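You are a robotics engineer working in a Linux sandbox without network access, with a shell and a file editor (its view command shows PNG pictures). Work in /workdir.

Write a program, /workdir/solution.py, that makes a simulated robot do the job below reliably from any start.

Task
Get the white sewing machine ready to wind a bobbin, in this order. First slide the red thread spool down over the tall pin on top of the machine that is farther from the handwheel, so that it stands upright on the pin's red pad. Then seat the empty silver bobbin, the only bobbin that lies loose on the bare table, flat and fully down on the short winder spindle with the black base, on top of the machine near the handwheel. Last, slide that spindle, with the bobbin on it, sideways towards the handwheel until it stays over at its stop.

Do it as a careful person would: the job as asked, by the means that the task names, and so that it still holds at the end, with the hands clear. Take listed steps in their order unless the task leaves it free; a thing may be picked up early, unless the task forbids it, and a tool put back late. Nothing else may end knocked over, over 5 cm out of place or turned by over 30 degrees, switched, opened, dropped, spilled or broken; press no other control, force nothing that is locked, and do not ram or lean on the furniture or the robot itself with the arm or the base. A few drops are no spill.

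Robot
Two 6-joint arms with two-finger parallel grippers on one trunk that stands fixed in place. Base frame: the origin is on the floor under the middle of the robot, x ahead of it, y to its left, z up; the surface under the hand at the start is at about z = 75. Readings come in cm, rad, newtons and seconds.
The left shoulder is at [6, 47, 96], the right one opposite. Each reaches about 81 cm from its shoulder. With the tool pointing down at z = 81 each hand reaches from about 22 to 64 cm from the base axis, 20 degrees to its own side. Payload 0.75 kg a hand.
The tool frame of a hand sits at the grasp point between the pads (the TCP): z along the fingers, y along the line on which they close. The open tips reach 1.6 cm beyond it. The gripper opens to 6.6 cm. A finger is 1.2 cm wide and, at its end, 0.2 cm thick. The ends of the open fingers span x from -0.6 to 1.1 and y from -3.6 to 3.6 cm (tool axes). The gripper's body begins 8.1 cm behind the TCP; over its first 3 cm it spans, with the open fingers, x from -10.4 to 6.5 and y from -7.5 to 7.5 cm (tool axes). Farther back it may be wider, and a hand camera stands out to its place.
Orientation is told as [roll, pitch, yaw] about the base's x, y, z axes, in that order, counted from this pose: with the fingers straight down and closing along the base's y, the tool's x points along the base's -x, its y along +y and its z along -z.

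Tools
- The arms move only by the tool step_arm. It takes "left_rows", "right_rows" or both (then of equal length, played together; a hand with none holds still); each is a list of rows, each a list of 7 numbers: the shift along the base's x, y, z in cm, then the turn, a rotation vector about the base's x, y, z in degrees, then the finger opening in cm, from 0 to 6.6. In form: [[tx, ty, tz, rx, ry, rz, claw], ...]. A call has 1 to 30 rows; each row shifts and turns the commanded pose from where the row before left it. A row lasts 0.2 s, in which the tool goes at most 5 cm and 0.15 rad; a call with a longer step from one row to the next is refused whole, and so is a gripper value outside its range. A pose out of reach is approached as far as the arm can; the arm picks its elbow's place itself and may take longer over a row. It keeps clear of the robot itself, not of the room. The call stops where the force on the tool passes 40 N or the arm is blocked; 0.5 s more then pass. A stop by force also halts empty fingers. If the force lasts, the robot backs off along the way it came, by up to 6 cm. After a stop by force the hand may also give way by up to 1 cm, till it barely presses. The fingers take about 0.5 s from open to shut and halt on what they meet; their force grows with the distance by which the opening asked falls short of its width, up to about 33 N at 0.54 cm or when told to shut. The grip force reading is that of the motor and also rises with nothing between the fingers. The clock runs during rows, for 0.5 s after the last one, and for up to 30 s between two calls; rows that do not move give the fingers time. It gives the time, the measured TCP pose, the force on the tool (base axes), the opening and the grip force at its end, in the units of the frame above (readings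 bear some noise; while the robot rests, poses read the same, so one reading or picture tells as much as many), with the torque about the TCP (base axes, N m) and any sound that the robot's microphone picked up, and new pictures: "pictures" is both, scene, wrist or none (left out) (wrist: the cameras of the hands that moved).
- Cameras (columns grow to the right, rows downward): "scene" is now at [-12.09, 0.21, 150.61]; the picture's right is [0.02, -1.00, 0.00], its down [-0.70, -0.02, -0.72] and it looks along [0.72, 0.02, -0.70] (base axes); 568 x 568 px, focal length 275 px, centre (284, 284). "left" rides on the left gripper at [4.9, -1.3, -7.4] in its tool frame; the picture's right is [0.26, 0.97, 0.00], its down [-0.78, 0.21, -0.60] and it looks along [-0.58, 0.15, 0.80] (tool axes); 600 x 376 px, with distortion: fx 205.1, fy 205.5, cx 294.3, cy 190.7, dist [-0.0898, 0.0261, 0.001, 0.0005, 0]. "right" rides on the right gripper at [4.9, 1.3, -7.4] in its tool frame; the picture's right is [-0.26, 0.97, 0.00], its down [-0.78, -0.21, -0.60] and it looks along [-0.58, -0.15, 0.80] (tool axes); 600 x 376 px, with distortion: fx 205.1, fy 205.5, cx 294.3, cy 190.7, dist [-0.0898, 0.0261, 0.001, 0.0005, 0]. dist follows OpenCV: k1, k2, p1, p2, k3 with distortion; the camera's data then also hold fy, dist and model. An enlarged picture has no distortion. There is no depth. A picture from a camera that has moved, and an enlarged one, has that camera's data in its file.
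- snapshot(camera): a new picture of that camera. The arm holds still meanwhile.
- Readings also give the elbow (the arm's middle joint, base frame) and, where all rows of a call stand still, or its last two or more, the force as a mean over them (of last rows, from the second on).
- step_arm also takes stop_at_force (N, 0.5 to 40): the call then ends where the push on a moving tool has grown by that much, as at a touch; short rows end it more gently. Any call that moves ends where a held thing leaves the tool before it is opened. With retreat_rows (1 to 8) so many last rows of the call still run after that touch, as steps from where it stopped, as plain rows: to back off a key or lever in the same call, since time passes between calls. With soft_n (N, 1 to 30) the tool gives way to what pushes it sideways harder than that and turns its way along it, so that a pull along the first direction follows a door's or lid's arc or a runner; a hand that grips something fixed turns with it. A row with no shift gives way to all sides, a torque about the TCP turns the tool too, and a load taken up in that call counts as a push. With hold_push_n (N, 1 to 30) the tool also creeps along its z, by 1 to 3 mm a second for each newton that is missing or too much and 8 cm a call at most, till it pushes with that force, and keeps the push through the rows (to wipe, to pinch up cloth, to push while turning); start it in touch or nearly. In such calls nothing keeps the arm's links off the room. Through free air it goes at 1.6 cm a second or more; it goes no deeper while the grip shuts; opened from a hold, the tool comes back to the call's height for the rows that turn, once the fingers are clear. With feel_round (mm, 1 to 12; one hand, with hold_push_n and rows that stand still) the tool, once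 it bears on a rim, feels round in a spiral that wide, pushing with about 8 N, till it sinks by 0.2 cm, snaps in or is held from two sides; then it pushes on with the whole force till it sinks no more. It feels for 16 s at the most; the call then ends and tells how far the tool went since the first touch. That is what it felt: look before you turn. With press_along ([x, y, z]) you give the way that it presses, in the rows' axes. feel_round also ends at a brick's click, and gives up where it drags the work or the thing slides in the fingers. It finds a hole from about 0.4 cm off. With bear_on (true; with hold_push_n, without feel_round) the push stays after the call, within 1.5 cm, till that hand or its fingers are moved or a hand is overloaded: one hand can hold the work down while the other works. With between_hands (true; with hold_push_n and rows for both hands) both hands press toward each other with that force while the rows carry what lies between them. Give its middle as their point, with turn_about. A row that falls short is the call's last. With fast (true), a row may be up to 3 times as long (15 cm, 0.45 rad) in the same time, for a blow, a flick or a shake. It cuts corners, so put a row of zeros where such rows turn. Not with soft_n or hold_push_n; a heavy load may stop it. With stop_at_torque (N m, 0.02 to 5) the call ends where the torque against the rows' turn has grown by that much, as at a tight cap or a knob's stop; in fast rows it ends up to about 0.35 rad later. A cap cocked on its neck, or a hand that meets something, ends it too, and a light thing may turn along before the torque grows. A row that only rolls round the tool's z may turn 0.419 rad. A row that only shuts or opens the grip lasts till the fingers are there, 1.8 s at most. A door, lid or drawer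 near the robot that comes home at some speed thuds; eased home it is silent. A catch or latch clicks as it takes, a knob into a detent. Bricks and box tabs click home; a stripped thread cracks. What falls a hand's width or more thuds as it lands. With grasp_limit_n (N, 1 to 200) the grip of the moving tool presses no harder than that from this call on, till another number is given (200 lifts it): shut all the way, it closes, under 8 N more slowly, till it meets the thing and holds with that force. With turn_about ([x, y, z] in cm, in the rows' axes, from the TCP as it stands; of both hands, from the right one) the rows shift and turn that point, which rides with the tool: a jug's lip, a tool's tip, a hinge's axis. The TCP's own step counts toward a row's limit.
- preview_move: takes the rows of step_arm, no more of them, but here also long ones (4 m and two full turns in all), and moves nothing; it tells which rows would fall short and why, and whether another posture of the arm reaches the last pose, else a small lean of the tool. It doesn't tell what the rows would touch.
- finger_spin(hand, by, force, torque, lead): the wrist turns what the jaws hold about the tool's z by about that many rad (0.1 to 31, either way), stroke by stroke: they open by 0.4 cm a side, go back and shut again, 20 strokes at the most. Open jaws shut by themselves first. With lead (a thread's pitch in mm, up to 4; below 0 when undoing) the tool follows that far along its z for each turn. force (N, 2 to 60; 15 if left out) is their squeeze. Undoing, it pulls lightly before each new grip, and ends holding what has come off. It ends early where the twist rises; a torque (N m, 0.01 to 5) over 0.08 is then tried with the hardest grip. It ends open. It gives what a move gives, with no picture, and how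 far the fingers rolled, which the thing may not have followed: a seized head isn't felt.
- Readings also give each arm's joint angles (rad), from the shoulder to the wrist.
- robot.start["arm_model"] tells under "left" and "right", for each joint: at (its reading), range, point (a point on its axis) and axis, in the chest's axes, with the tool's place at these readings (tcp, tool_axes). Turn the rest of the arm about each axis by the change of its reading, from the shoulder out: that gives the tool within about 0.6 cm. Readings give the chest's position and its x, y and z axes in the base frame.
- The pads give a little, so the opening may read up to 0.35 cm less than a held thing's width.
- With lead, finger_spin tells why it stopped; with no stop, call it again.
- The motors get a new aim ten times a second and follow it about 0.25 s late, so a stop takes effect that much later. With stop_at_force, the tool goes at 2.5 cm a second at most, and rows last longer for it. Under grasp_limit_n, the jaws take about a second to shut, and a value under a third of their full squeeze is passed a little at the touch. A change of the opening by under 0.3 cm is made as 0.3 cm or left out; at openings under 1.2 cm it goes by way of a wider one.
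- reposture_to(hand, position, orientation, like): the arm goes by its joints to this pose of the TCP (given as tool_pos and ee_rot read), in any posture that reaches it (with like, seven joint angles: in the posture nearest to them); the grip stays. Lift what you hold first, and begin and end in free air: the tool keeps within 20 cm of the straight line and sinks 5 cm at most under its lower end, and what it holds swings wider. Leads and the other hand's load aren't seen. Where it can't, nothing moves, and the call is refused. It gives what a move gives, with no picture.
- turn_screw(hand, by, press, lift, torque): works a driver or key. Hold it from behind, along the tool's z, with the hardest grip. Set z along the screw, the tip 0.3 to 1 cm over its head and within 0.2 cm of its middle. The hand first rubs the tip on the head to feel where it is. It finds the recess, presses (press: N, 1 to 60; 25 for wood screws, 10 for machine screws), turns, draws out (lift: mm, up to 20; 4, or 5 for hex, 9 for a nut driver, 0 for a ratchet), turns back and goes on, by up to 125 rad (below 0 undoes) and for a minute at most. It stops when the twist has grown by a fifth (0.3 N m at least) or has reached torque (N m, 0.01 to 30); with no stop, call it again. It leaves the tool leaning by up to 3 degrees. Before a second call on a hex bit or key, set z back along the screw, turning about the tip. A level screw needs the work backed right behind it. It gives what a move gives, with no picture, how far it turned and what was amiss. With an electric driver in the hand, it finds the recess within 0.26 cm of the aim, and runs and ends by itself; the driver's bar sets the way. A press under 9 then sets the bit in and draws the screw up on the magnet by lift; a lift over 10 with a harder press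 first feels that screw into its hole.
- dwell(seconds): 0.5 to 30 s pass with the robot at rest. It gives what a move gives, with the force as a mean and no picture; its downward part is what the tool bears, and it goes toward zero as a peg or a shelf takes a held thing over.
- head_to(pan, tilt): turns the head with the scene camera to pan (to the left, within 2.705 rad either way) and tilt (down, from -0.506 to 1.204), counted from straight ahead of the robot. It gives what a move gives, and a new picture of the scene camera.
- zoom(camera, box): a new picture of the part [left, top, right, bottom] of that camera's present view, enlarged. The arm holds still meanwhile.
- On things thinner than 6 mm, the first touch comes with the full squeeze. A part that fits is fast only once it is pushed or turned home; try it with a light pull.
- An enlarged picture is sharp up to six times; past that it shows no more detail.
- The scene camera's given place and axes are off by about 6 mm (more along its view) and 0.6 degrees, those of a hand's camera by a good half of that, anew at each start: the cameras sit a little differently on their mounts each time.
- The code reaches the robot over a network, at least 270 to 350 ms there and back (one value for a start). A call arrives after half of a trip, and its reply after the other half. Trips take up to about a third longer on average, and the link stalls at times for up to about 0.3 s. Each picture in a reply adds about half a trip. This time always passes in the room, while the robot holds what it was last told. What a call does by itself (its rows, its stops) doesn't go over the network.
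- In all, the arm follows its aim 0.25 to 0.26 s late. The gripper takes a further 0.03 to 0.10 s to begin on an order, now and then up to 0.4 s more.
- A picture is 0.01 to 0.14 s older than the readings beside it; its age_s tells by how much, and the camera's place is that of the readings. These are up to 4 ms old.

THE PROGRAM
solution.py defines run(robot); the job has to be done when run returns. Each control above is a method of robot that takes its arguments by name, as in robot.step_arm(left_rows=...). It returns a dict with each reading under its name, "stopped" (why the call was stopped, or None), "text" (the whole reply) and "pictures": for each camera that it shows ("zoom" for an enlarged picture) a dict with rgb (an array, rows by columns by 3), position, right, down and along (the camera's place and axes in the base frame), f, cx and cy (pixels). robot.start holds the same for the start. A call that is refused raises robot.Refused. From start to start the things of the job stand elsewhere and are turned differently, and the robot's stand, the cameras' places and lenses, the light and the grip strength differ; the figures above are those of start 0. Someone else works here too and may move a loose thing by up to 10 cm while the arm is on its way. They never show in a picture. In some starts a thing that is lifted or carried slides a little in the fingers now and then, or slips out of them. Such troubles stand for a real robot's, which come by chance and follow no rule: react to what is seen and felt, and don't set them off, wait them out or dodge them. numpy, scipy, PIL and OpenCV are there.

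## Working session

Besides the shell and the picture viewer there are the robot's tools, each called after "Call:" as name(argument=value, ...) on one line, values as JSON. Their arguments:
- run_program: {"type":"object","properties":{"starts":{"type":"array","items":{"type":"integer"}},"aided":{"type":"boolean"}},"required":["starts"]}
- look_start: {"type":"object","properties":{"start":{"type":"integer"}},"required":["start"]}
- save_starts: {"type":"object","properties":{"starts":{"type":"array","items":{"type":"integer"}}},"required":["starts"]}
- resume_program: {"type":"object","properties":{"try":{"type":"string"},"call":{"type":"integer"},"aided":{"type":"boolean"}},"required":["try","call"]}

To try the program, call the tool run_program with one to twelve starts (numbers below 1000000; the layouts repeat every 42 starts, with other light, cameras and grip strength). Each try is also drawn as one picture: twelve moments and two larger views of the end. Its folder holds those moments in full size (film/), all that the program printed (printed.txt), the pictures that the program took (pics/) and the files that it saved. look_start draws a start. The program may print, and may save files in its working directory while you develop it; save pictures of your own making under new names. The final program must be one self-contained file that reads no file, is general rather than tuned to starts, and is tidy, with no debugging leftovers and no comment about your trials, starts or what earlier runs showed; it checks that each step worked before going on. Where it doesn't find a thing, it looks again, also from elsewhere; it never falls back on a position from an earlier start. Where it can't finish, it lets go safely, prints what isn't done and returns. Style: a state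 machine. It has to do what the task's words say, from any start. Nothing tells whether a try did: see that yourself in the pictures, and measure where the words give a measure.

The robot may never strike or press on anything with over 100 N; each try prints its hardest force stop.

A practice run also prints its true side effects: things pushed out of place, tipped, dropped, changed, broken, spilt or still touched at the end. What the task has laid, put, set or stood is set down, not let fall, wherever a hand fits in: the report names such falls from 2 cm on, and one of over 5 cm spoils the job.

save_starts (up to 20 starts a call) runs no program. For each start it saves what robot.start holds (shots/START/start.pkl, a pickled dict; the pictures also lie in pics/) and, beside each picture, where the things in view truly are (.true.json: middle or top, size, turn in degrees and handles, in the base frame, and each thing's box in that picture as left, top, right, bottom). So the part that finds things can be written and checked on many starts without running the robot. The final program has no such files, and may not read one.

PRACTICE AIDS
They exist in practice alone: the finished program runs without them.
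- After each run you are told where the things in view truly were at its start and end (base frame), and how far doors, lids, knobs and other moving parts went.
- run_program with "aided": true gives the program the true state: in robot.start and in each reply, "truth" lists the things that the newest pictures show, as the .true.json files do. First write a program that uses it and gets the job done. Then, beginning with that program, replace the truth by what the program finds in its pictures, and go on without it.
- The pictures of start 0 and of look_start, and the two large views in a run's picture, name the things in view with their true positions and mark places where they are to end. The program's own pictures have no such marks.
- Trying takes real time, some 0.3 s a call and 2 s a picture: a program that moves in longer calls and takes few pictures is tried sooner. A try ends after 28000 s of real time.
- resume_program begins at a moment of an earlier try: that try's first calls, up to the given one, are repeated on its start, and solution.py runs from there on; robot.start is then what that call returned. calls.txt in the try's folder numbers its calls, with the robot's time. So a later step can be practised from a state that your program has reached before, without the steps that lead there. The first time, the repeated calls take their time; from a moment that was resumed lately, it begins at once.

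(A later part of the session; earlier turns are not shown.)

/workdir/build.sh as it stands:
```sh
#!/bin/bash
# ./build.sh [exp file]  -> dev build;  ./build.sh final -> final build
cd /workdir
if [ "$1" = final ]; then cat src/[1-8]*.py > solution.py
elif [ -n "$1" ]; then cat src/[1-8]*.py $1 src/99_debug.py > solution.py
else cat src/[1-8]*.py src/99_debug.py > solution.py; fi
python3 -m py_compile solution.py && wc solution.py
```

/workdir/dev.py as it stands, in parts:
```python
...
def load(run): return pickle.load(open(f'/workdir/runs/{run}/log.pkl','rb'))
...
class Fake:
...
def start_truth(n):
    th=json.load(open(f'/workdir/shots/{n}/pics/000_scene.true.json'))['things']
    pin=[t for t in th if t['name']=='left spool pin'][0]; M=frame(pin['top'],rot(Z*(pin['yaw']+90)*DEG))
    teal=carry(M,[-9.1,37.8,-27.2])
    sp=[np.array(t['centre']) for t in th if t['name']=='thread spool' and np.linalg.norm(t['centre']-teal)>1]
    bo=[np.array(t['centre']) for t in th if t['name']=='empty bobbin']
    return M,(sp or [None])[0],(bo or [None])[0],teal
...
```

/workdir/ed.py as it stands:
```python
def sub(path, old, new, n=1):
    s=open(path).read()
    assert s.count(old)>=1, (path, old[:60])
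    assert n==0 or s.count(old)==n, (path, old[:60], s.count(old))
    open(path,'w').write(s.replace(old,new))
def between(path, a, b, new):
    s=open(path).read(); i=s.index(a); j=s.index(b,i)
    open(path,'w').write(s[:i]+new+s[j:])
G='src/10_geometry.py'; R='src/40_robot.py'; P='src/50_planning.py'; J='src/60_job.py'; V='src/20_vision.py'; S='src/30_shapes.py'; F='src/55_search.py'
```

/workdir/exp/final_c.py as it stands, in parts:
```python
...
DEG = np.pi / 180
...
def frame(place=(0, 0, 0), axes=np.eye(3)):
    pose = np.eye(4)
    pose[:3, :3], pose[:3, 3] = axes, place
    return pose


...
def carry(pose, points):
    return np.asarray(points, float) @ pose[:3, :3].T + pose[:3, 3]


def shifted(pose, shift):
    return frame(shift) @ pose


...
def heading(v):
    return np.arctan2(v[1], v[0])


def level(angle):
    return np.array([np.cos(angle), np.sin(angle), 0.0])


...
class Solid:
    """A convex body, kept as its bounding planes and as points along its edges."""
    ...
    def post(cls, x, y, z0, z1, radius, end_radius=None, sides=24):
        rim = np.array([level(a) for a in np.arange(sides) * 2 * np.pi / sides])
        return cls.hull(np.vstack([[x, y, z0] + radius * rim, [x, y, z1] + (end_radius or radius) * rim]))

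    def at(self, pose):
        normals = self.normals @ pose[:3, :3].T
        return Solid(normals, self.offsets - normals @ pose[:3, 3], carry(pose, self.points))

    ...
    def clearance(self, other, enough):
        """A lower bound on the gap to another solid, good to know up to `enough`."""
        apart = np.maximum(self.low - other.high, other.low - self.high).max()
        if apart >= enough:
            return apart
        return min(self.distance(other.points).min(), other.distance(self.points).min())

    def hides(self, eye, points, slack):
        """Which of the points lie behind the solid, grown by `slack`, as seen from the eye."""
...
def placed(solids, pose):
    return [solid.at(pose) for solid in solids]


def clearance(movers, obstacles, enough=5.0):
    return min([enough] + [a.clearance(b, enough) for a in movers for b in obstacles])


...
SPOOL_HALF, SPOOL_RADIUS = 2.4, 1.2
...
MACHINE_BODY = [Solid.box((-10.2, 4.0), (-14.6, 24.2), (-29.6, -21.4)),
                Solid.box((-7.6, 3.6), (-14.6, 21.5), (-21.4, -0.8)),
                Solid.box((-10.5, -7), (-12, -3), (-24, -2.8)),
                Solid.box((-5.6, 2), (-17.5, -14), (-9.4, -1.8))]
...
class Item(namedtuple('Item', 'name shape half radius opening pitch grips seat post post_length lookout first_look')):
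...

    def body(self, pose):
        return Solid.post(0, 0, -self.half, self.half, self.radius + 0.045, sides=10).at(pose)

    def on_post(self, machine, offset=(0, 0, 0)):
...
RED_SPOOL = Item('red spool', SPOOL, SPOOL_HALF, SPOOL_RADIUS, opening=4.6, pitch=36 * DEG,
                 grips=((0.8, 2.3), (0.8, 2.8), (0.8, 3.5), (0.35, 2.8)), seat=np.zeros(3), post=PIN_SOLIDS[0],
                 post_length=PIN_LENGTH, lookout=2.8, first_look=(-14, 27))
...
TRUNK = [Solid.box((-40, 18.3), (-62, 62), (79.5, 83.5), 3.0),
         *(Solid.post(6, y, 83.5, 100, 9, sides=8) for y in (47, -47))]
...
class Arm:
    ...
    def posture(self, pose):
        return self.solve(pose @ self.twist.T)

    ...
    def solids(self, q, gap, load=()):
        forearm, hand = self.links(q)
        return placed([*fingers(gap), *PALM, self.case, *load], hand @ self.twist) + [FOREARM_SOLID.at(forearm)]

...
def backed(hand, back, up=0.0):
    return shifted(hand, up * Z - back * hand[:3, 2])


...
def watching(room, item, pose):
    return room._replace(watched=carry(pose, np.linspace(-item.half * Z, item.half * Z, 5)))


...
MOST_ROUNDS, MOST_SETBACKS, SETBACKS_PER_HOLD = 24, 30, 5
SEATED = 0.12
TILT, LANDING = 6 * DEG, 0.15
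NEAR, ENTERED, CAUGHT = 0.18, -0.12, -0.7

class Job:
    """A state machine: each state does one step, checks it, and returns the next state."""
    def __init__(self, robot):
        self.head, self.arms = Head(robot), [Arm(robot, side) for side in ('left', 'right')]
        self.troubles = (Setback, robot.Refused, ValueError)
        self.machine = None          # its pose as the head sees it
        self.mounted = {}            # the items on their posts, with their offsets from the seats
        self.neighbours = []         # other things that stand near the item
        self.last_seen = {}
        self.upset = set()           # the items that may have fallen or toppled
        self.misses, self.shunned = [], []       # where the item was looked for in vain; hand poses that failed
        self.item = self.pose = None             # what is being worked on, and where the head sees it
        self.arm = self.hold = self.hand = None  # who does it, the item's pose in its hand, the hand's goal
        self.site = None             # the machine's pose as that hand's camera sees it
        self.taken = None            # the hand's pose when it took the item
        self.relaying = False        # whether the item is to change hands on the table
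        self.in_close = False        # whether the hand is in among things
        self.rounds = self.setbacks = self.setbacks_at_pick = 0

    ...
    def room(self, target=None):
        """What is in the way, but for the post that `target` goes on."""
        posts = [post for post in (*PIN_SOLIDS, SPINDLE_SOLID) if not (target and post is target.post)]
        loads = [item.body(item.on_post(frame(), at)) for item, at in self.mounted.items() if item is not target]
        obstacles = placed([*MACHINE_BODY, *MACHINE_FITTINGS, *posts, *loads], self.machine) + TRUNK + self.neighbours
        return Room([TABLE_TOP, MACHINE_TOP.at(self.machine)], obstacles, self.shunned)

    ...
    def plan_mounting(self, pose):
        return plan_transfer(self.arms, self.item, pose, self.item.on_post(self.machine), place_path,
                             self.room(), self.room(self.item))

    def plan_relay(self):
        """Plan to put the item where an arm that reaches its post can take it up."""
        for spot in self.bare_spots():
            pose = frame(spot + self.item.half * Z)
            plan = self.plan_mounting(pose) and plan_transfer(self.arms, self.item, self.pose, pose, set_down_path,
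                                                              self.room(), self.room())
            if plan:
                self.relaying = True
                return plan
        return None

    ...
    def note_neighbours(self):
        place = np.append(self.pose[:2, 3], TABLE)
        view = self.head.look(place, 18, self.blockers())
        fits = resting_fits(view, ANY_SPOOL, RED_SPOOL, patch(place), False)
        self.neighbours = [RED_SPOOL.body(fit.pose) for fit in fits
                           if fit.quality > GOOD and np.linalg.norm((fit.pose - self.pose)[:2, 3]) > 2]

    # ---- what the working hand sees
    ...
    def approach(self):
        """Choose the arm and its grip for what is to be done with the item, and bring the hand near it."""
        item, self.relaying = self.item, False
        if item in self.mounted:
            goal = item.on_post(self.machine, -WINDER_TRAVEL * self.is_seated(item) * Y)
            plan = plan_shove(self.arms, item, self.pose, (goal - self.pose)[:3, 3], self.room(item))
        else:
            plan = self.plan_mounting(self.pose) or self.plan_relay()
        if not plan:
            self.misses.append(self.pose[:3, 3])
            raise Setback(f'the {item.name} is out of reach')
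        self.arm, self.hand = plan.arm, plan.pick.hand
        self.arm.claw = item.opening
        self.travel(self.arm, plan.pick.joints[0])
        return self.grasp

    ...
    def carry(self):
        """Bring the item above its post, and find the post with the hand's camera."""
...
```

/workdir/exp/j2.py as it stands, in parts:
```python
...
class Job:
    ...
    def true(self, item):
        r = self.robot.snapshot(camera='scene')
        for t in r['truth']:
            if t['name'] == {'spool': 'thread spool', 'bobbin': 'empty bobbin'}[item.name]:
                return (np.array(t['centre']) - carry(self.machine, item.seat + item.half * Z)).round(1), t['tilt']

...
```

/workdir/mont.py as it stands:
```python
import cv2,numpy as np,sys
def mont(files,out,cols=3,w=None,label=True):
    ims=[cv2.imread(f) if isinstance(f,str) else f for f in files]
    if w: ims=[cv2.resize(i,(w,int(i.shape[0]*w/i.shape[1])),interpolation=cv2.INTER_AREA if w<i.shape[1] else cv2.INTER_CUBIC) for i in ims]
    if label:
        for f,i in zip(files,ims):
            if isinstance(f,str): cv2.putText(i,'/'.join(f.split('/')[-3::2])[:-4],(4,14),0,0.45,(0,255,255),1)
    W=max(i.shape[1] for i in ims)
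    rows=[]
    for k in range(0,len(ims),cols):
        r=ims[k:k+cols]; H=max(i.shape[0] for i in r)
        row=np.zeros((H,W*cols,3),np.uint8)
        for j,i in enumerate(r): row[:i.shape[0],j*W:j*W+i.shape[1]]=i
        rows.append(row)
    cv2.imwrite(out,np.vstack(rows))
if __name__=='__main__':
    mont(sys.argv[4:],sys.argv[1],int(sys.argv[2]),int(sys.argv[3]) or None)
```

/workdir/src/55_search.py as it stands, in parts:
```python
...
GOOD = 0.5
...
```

View /workdir/view/a.png

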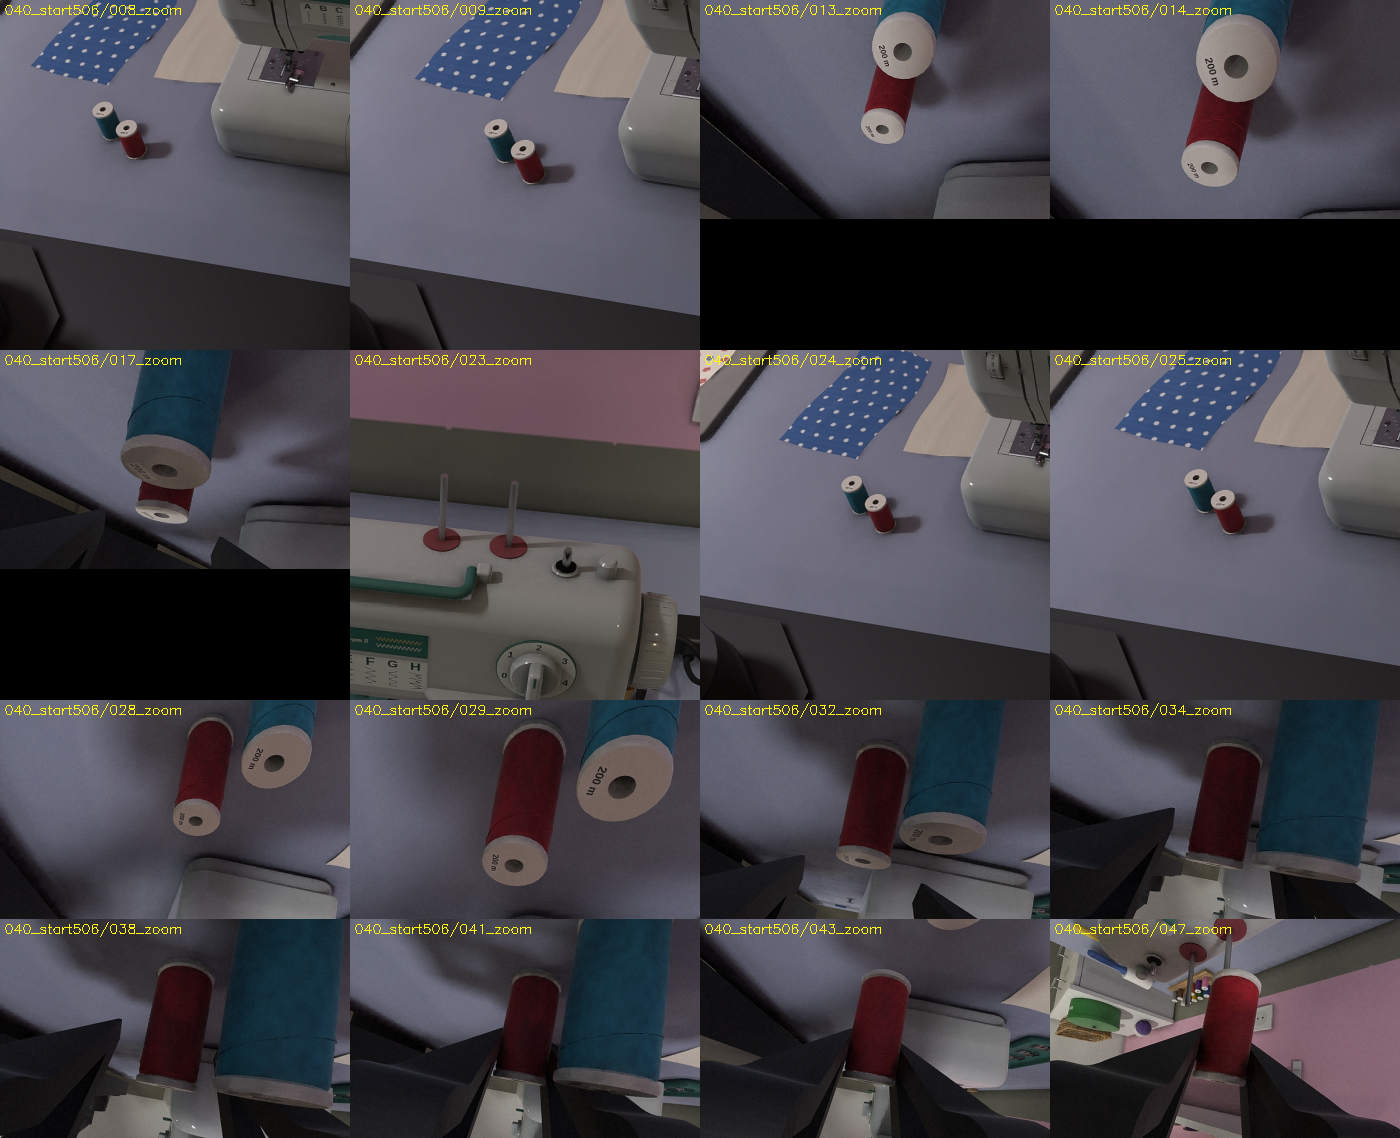

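View /workdir/view/b.png

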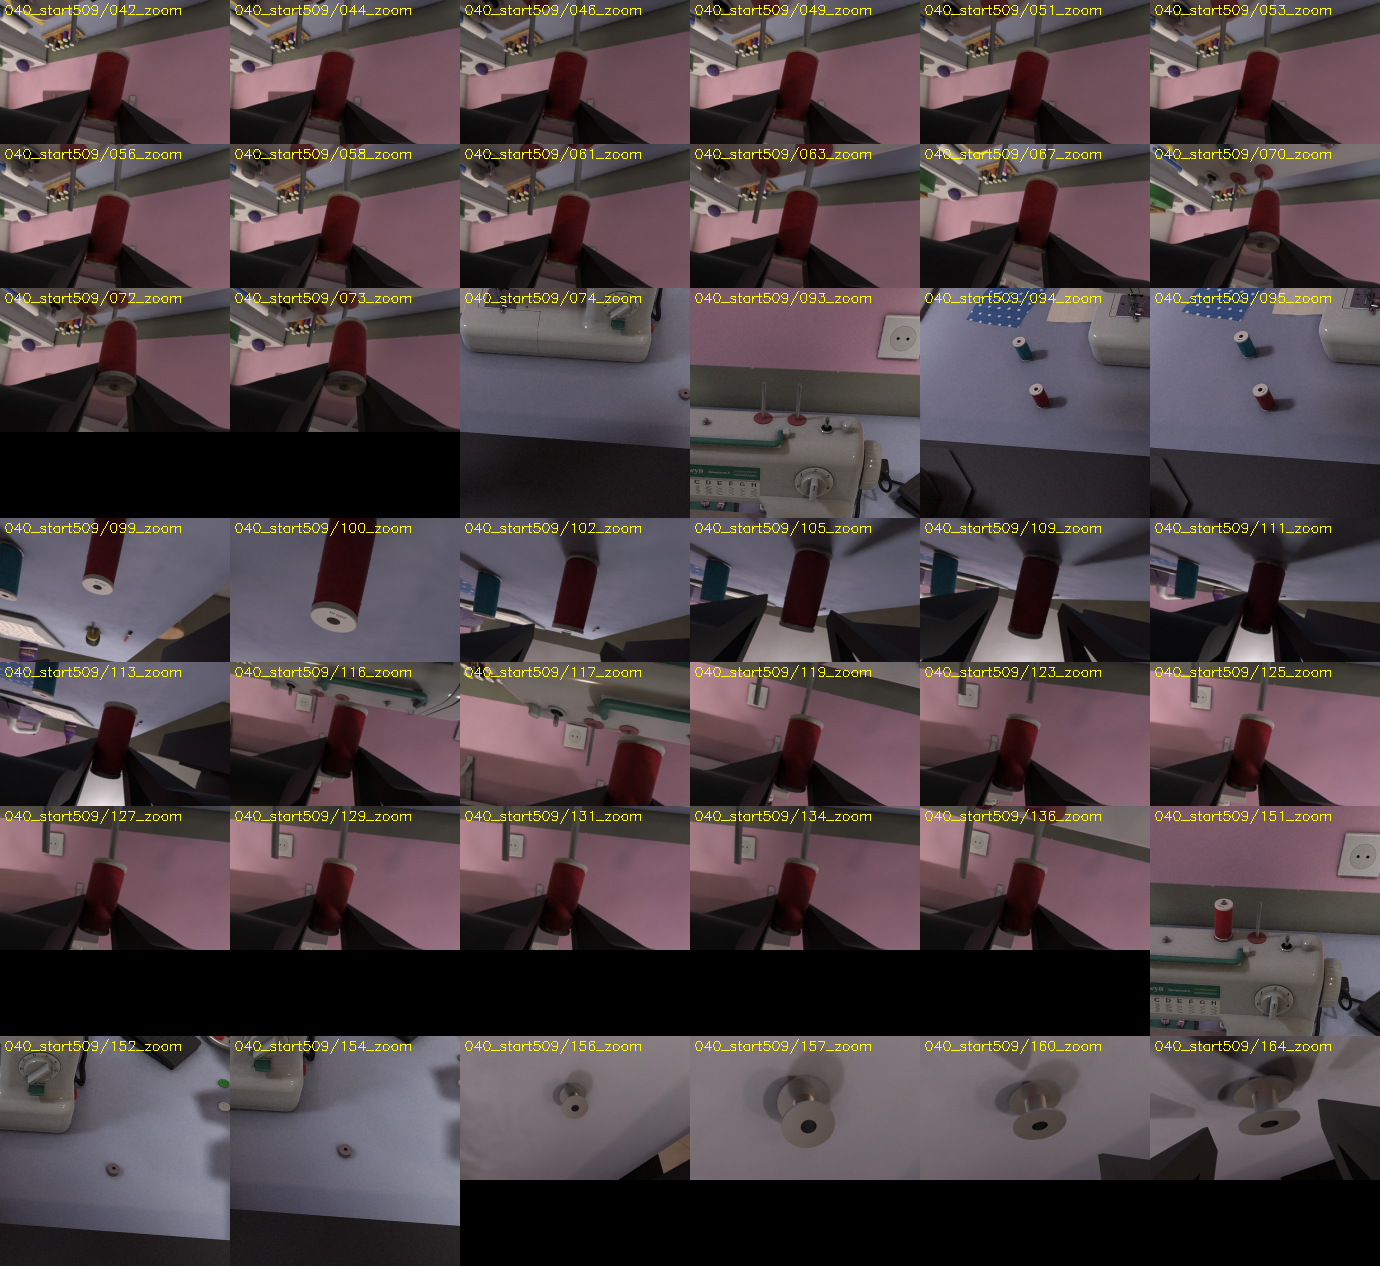

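```bash
cd /workdir && cat t27.py; cat t4.py | head -40
```

```text
from dev import *
import time
from multiprocessing import Pool
def one(k):
    rng=np.random.default_rng(k); n=k%42
    st=pickle.load(open(f'shots/{n}/start.pkl','rb')); job=Job(Fake(st))
    M,sp,bo,teal=start_truth(n); job.machine=M; job.neighbours=[RED_SPOOL.body(frame(teal))]
    item=job.item=(RED_SPOOL,EMPTY_BOBBIN)[(k//42)%2]; p0=(sp,bo)[(k//42)%2]
    if item is EMPTY_BOBBIN: job.mounted[RED_SPOOL]=np.zeros(3)
    while True:
        p=p0+rng.uniform(4,10)*level(rng.uniform(0,7)); pose=frame([*p[:2],75+item.half]); m=carry(inverse(M),p)
        if m[0]>-28 and clearance([item.body(pose)],placed(MACHINE_BODY[:1],M)+job.neighbours+TRUNK)>0.5: break
    job.bare_spots=lambda:carry(M,[[-18,0,-29.6],[-21,-10,-29.6],[-21,10,-29.6]])
    job.pose=pose; job.relay=None; t=time.time()
    P=job.plan_mounting(job.pose) or job.plan_relay()
    return (k,n,item.name,p[:2].round(1),m[:2].round(1),None if P is None else round(P.cost,1),job.relay is not None,None if P is None else (round(np.arcsin(-P.pick.hand[2,2])/DEG),round(P.pick.cost,1)))
with Pool(2) as p: R=p.map(one,range(int(sys.argv[1])),1)
pickle.dump(R,open('view/mc.pkl','wb'))
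print(len(R),'none',sum(r[5] is None for r in R),'relay',sum(r[6] for r in R))
for r in R:
    if r[5] is None or r[7][1]>2.2: print(*r)
from dev import *
import time
from multiprocessing import Pool
def one(n):
    st=pickle.load(open(f'shots/{n}/start.pkl','rb')); job=Job(Fake(st))
    M,sp,bo,teal=start_truth(n); out=f'{n:2d}'; job.machine=M; job.neighbours=[RED_SPOOL.body(frame(teal))]
    az=lambda h:heading(M[:3,:3].T@h[:3,2])/DEG
    for item,p in ((RED_SPOOL,sp),(EMPTY_BOBBIN,bo)):
        if item is EMPTY_BOBBIN: job.mounted[RED_SPOOL]=np.zeros(3)
        if p is None: out+=' unseen'; continue
        t=time.time(); pose=frame([*p[:2],75+item.half])
        P=plan_transfer(job.arms,item,pose,item.on_post(M),place_path,job.room(),job.room(item))
        if P is None: out+=f' | {item.name} NONE {p[:2]} {time.time()-t:.1f}s'; continue
        hold=inverse(P.pick.hand)@pose
        pl=best_move(P.arm,hands_round(item.on_post(M),hold),lambda h:place_path(item,h),job.room(item),near=P.pick.joints[-1])
        out+=f' | {P.arm.side[0]} c{P.cost:.1f} p{np.arcsin(-P.pick.hand[2,2])/DEG:.0f} h{P.pick.hand[2,3]-75:.1f} pick{heading(P.pick.hand[:3,2])/DEG:4.0f} ({P.pick.cost:.1f}) put{az(pl.hand):4.0f} el{pl.joints[:,2].min():.2f} w{pl.joints[2,4]:.1f}'
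    t=time.time(); item=EMPTY_BOBBIN
    P=plan_shove(job.arms,item,item.on_post(M),-0.8*M[:3,1],job.room(item))
    out+=' | slide NONE' if P is None else f' | {P.arm.side[0]} c{P.cost:.1f} p{np.arcsin(-P.pick.hand[2,2])/DEG:.0f} h{P.pick.hand[2,3]-104.9:.1f} {az(P.pick.hand):4.0f} el{P.pick.joints[:,2].min():.2f}'
    return out
with Pool(2) as p: print('\n'.join(p.map(one,range(42))))
```

```bash
cd /workdir && cat > t40.py <<'EOF'
# room round the teal spool in the planned picks; args: berth(cm) ...
from dev import *
from multiprocessing import Pool
def wide(pose,b): return Solid.post(0,0,-SPOOL_HALF,SPOOL_HALF+b,SPOOL_RADIUS+0.045+b,sides=10).at(pose)
def one(a):
    n,b=a
    st=pickle.load(open(f'shots/{n}/start.pkl','rb')); job=Job(Fake(st))
    M,sp,bo,teal=start_truth(n); job.machine=M; job.neighbours=[wide(frame(teal),b)]; item=job.item=RED_SPOOL
    if sp is None or np.linalg.norm(sp-teal)>14: return None
    job.pose=pose=frame([*sp[:2],75+item.half]); true=[RED_SPOOL.body(frame(teal))]
    job.bare_spots=lambda:carry(M,[[-18,0,-29.6],[-21,-10,-29.6],[-21,10,-29.6]])
    out=f'{n:2d} d{np.linalg.norm(sp-teal):4.1f}'
    for name,P in (('direct',job.plan_mounting(pose)),('relay',job.plan_relay())):
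        if P is None: out+=f' | {name} NONE'; continue
        arm,h=P.arm,P.pick.hand
        cl=[clearance(arm.solids(arm.posture(backed(h,bk,up)),item.opening),true) for bk,up in ((8,5),(5,2.7),(3,1.2),(1.5,0.7),(0,0),(0,-0.01),(0,3)) if arm.posture(backed(h,bk,up)) is not None]
        pts=watching(job.room(),item,pose).watched
        hid=[true[0].hides((backed(h,bk,up)@arm.mount)[:3,3],pts,0.4).mean() for bk,up in ((8,5),(3,1.2),(0,0))]
        out+=f' | {name} {arm.side[0]} c{P.cost:.1f} ({P.pick.cost:.1f}) p{np.arcsin(-h[2,2])/DEG:.0f} az{heading(h[:3,2])/DEG:4.0f} clr {min(cl):.2f} hid {max(hid):.1f}'
    return out
for b in map(float,sys.argv[1:]):
    print('berth',b)
    with Pool(2) as p: print('\n'.join(filter(None,p.map(one,[(n,b) for n in range(42)],1))),flush=True)
EOF
OMP_NUM_THREADS=1 timeout 570 python3 t40.py 0 0.6
```

```text
berth 0.0
 1 d 5.9 | direct l c1.2 (1.0) p36 az  20 clr 1.49 hid 0.0 | relay l c2.7 (0.5) p60 az-120 clr 2.09 hid 0.0
 2 d 4.4 | direct l c1.8 (1.5) p46 az  30 clr 0.88 hid 0.0 | relay l c2.8 (0.7) p60 az-100 clr 1.19 hid 0.0
 3 d 4.7 | direct l c2.3 (2.1) p32 az  20 clr 0.49 hid 0.0 | relay l c2.8 (0.6) p60 az-120 clr 1.46 hid 0.0
 5 d12.2 | direct l c0.8 (0.6) p36 az  80 clr 5.00 hid 0.0 | relay l c0.9 (0.5) p46 az  80 clr 5.00 hid 0.0
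 8 d11.1 | direct l c1.3 (0.7) p28 az  90 clr 5.00 hid 0.0 | relay l c1.0 (0.5) p46 az  80 clr 5.00 hid 0.0
 9 d12.0 | direct l c0.8 (0.6) p36 az -90 clr 1.52 hid 0.0 | relay l c0.9 (0.7) p41 az -90 clr 2.01 hid 0.0
11 d 5.5 | direct l c1.3 (1.1) p46 az  50 clr 2.25 hid 0.0 | relay l c2.7 (0.6) p60 az-140 clr 1.81 hid 0.0
12 d 9.4 | direct l c1.5 (1.3) p36 az-110 clr 0.65 hid 0.0 | relay l c2.7 (0.6) p60 az-130 clr 2.50 hid 0.0
13 d 5.4 | direct l c1.6 (1.0) p52 az -70 clr 0.94 hid 0.0 | relay l c2.6 (0.5) p60 az -70 clr 1.62 hid 0.0
14 d 6.2 | direct l c1.0 (0.8) p36 az  40 clr 3.00 hid 0.0 | relay l c1.1 (0.7) p46 az  30 clr 2.85 hid 0.0
15 d13.4 | direct r c2.6 (1.6) p36 az  80 clr 5.00 hid 0.0 | relay l c0.9 (0.4) p46 az  70 clr 5.00 hid 0.0
19 d 5.7 | direct l c1.0 (0.8) p36 az  40 clr 2.65 hid 0.0 | relay l c1.1 (0.7) p46 az  30 clr 2.59 hid 0.0
20 d 8.2 | direct l c1.1 (0.9) p46 az  40 clr 4.20 hid 0.0 | relay l c2.6 (0.5) p60 az-110 clr 1.97 hid 0.0
22 d 9.7 | direct l c1.2 (1.0) p36 az-110 clr 0.94 hid 0.0 | relay l c2.7 (0.5) p60 az-120 clr 2.46 hid 0.0
23 d12.4 | direct l c1.0 (0.8) p36 az-120 clr 1.75 hid 0.0 | relay l c2.7 (0.6) p60 az-140 clr 3.31 hid 0.0
27 d10.9 | direct l c3.3 (0.9) p24 az  50 clr 5.00 hid 0.0 | relay l c1.0 (0.6) p46 az  20 clr 5.00 hid 0.0
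29 d 8.0 | direct l c0.9 (0.7) p36 az-100 clr 1.36 hid 0.0 | relay l c1.0 (0.7) p41 az-110 clr 1.96 hid 0.0
30 d 8.1 | direct l c2.1 (0.6) p24 az  40 clr 4.69 hid 0.0 | relay l c0.8 (0.5) p41 az  40 clr 4.41 hid 0.0
31 d10.9 | direct l c0.8 (0.7) p41 az  80 clr 5.00 hid 0.0 | relay l c1.0 (0.6) p46 az  80 clr 5.00 hid 0.0
32 d10.1 | direct l c0.9 (0.6) p46 az-110 clr 2.00 hid 0.0 | relay l c1.1 (0.6) p46 az  50 clr 5.00 hid 0.0
35 d 9.2 | direct l c3.0 (0.6) p20 az  70 clr 4.28 hid 0.0 | relay l c0.9 (0.5) p46 az  50 clr 4.96 hid 0.0
38 d 6.8 | direct l c0.7 (0.6) p36 az-120 clr 2.08 hid 0.0 | relay l c1.1 (0.7) p46 az-130 clr 2.12 hid 0.0
40 d11.5 | direct l c1.2 (1.0) p46 az-120 clr 1.92 hid 0.0 | relay l c2.7 (0.6) p60 az-130 clr 3.82 hid 0.0
41 d 8.0 | direct l c3.4 (0.8) p24 az  40 clr 4.13 hid 0.0 | relay l c1.0 (0.6) p46 az  10 clr 3.12 hid 0.0
berth 0.6
 1 d 5.9 | direct l c1.4 (1.2) p36 az  20 clr 1.49 hid 0.0 | relay l c2.8 (0.6) p60 az -90 clr 2.11 hid 0.0
 2 d 4.4 | direct l c2.3 (1.3) p46 az  40 clr 1.19 hid 0.0 | relay l c2.9 (0.8) p60 az  60 clr 1.54 hid 0.0
 3 d 4.7 | direct l c3.1 (2.9) p36 az -90 clr 1.19 hid 1.0 | relay l c3.0 (0.9) p60 az -70 clr 1.67 hid 0.0
 5 d12.2 | direct l c0.8 (0.6) p36 az  80 clr 5.00 hid 0.0 | relay l c0.9 (0.5) p46 az  80 clr 5.00 hid 0.0
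 8 d11.1 | direct l c1.3 (0.7) p28 az  90 clr 5.00 hid 0.0 | relay l c1.0 (0.5) p46 az  80 clr 5.00 hid 0.0
 9 d12.0 | direct l c1.2 (1.0) p36 az -90 clr 1.52 hid 0.0 | relay l c1.0 (0.8) p41 az -90 clr 2.01 hid 0.0
11 d 5.5 | direct l c1.3 (1.1) p46 az  50 clr 2.25 hid 0.0 | relay l c2.7 (0.6) p60 az  40 clr 2.43 hid 0.0
12 d 9.4 | direct l c2.1 (1.1) p36 az-110 clr 1.44 hid 0.0 | relay l c2.7 (0.6) p60 az-130 clr 2.50 hid 0.0
13 d 5.4 | direct l c2.7 (1.1) p52 az -60 clr 1.41 hid 0.0 | relay l c3.0 (0.6) p70 az -70 clr 1.98 hid 0.0
14 d 6.2 | direct l c1.0 (0.8) p36 az  40 clr 3.00 hid 0.0 | relay l c1.1 (0.7) p46 az  30 clr 2.85 hid 0.0
15 d13.4 | direct r c2.6 (1.6) p36 az  80 clr 5.00 hid 0.0 | relay l c0.9 (0.4) p46 az  70 clr 5.00 hid 0.0
19 d 5.7 | direct l c1.0 (0.8) p36 az  40 clr 2.65 hid 0.0 | relay l c1.1 (0.7) p46 az  30 clr 2.59 hid 0.0
20 d 8.2 | direct l c1.1 (0.9) p46 az  40 clr 4.20 hid 0.0 | relay l c2.6 (0.5) p60 az-110 clr 1.97 hid 0.0
22 d 9.7 | direct l c1.9 (1.2) p41 az-110 clr 1.34 hid 0.0 | relay l c2.7 (0.5) p60 az-120 clr 2.46 hid 0.0
23 d12.4 | direct l c1.2 (1.0) p36 az-120 clr 1.75 hid 0.0 | relay l c2.7 (0.6) p60 az-140 clr 3.31 hid 0.0
27 d10.9 | direct l c3.3 (0.9) p24 az  50 clr 5.00 hid 0.0 | relay l c1.0 (0.6) p46 az  20 clr 5.00 hid 0.0
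29 d 8.0 | direct l c1.2 (1.0) p36 az-110 clr 2.01 hid 0.0 | relay l c1.1 (0.9) p41 az-110 clr 1.96 hid 0.0
30 d 8.1 | direct l c2.1 (0.6) p24 az  40 clr 4.69 hid 0.0 | relay l c0.8 (0.5) p41 az  40 clr 4.41 hid 0.0
31 d10.9 | direct l c0.8 (0.7) p41 az  80 clr 5.00 hid 0.0 | relay l c1.0 (0.6) p46 az  80 clr 5.00 hid 0.0
32 d10.1 | direct l c1.0 (0.7) p46 az  50 clr 5.00 hid 0.0 | relay l c1.1 (0.6) p46 az  50 clr 5.00 hid 0.0
35 d 9.2 | direct l c3.0 (0.6) p20 az  70 clr 4.28 hid 0.0 | relay l c0.9 (0.5) p46 az  50 clr 4.96 hid 0.0
38 d 6.8 | direct l c0.8 (0.7) p36 az-120 clr 2.08 hid 0.0 | relay l c1.2 (0.8) p46 az-130 clr 2.12 hid 0.0
40 d11.5 | direct l c1.3 (1.1) p46 az-140 clr 2.58 hid 0.0 | relay l c2.7 (0.6) p60 az-130 clr 3.82 hid 0.0
41 d 8.0 | direct l c3.4 (0.8) p24 az  40 clr 4.13 hid 0.0 | relay l c1.0 (0.6) p46 az  10 clr 3.12 hid 0.0
```

```bash
cd /workdir && mkdir -p exp/src_c && cp src/* exp/src_c/ && python3 - <<'EOF'
from ed import *
sub(S,'''    def body(self, pose):
        return Solid.post(0, 0, -self.half, self.half, self.radius + 0.045, sides=10).at(pose)
''','''    def body(self, pose, berth=0.0):
        return Solid.post(0, 0, -self.half, self.half + berth, self.radius + 0.045 + berth, sides=10).at(pose)
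''')
sub(J,"SEATED = 0.12\n","SEATED = 0.12\nBERTH, CRAMPED = 0.6, 1.8\n")
sub(J,'''        self.neighbours = []         # other things that stand near the item
''','''        self.neighbours = []         # other things that stand near the item
        self.berths = []             # the space to be left round those that may topple
''')
sub(J,"+ TRUNK + self.neighbours","+ TRUNK + self.berths")
sub(J,'''        self.neighbours = [RED_SPOOL.body(fit.pose) for fit in fits
                           if fit.quality > GOOD and np.linalg.norm((fit.pose - self.pose)[:2, 3]) > 2]
''','''        poses = [fit.pose for fit in fits if fit.quality > GOOD and np.linalg.norm((fit.pose - self.pose)[:2, 3]) > 2]
        self.neighbours = [RED_SPOOL.body(pose) for pose in poses]
        self.berths = [RED_SPOOL.body(pose, BERTH) for pose in poses]
''')
sub(J,'''            plan = self.plan_mounting(self.pose) or self.plan_relay()
''','''            plan = self.plan_mounting(self.pose)
            if not plan or self.berths and plan.pick.cost > CRAMPED:
                plan = self.plan_relay() or plan
''')
sub(J,'''        """Plan to put the item where an arm that reaches its post can take it up."""''','''        """Plan to put the item on a bare spot, where an arm that reaches its post can take it up."""''')
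sub(J,"# whether the item is to change hands on the table","# whether the item is to be set down on the way, for another grip")
EOF
cat > t41.py <<'EOF'
# old vs new pick policy next to the teal spool, with head errors; second half: spool moved by up to 10 cm
from dev import *
from multiprocessing import Pool
NEAR_=[1,2,3,11,12,13,14,19,22,29,38]
def one(k):
    rng=np.random.default_rng(k); n=NEAR_[k%len(NEAR_)]; moved=(k//len(NEAR_))%2
    st=pickle.load(open(f'shots/{n}/start.pkl','rb')); job=Job(Fake(st))
    M,sp,bo,teal=start_truth(n); item=job.item=RED_SPOOL; p0=sp
    while moved:
        sp=p0+rng.uniform(4,10)*level(rng.uniform(0,7))
        if np.linalg.norm(sp-teal)<9 and clearance([item.body(frame(sp))],placed(MACHINE_BODY[:1],M)+[item.body(frame(teal))]+TRUNK)>0.5: break
    e=rng.normal(0,1.1,3)*[1,1,0]; job.machine=M=shifted(M,0.7*e); sp=sp+e; teal=teal+e
    job.pose=pose=frame([*sp[:2],75+item.half]); true=[item.body(frame(teal))]
    job.bare_spots=lambda:carry(M,[[-21,0,-29.6],[-21,10,-29.6],[-16,5,-29.6],[-21,-10,-29.6]])
    res=[]
    for new in (0,1):
        job.relaying=False; job.berths=[item.body(frame(teal),BERTH*new)]
        P=job.plan_mounting(pose)
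        if not P or new and P.pick.cost>CRAMPED: P=job.plan_relay() or P
        if not P: res+=[np.nan]*4; continue
        arm,h=P.arm,P.pick.hand
        cl=[clearance(arm.solids(arm.posture(backed(h,bk,up)),item.opening),true) for bk,up in ((8,5),(5,2.7),(3,1.2),(1.5,0.7),(0,0),(0,3)) if arm.posture(backed(h,bk,up)) is not None]
        pts=watching(job.room(),item,pose).watched
        res+=[min(cl),max(true[0].hides((backed(h,bk,up)@arm.mount)[:3,3],pts,0.4).mean() for bk,up in ((8,5),(3,1.2),(0,0))),job.relaying,P.pick.cost]
    return [n,moved,np.linalg.norm(sp-teal),*res]
with Pool(2) as p: R=np.array(p.map(one,range(int(sys.argv[1])),1),float)
for moved in (0,1):
    r=R[R[:,1]==moved]
    for name,c in (('old',3),('new',7)):
        print('moved',moved,name,len(r),'none',np.isnan(r[:,c]).sum(),'clr<0.5',(r[:,c]<0.5).sum(),'<1',(r[:,c]<1).sum(),'hidden',(r[:,c+1]>0.3).sum(),'relay',np.nansum(r[:,c+2]),'cost>1.8',(r[:,c+3]>1.8).sum())
for r in R:
    if np.isnan(r[7]) or r[7]<1 or r[8]>0.3: print(r.round(2))
EOF
OMP_NUM_THREADS=1 timeout 575 python3 t41.py 132
```

```text
moved 0 old 66 none 0 clr<0.5 2 <1 24 hidden 5 relay 0.0 cost>1.8 5
moved 0 new 66 none 0 clr<0.5 0 <1 0 hidden 0 relay 10.0 cost>1.8 0
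moved 1 old 66 none 0 clr<0.5 1 <1 23 hidden 10 relay 0.0 cost>1.8 14
moved 1 new 66 none 0 clr<0.5 0 <1 5 hidden 0 relay 24.0 cost>1.8 4
[19.    1.    5.34  0.73  0.    0.    1.3   0.93  0.    1.    1.79]
[29.    1.    5.25  0.91  0.    0.    1.09  0.91  0.    1.    1.92]
[19.    1.    5.19  0.87  0.    0.    1.04  0.99  0.    0.    1.74]
[11.    1.    3.09  0.67  0.    0.    1.65  0.96  0.    1.    2.31]
[29.    1.    4.83  1.08  0.    0.    1.31  0.98  0.    0.    1.53]
```

```bash
cd /workdir && ./build.sh
```

```text
 1608  9793 78945 solution.py
```

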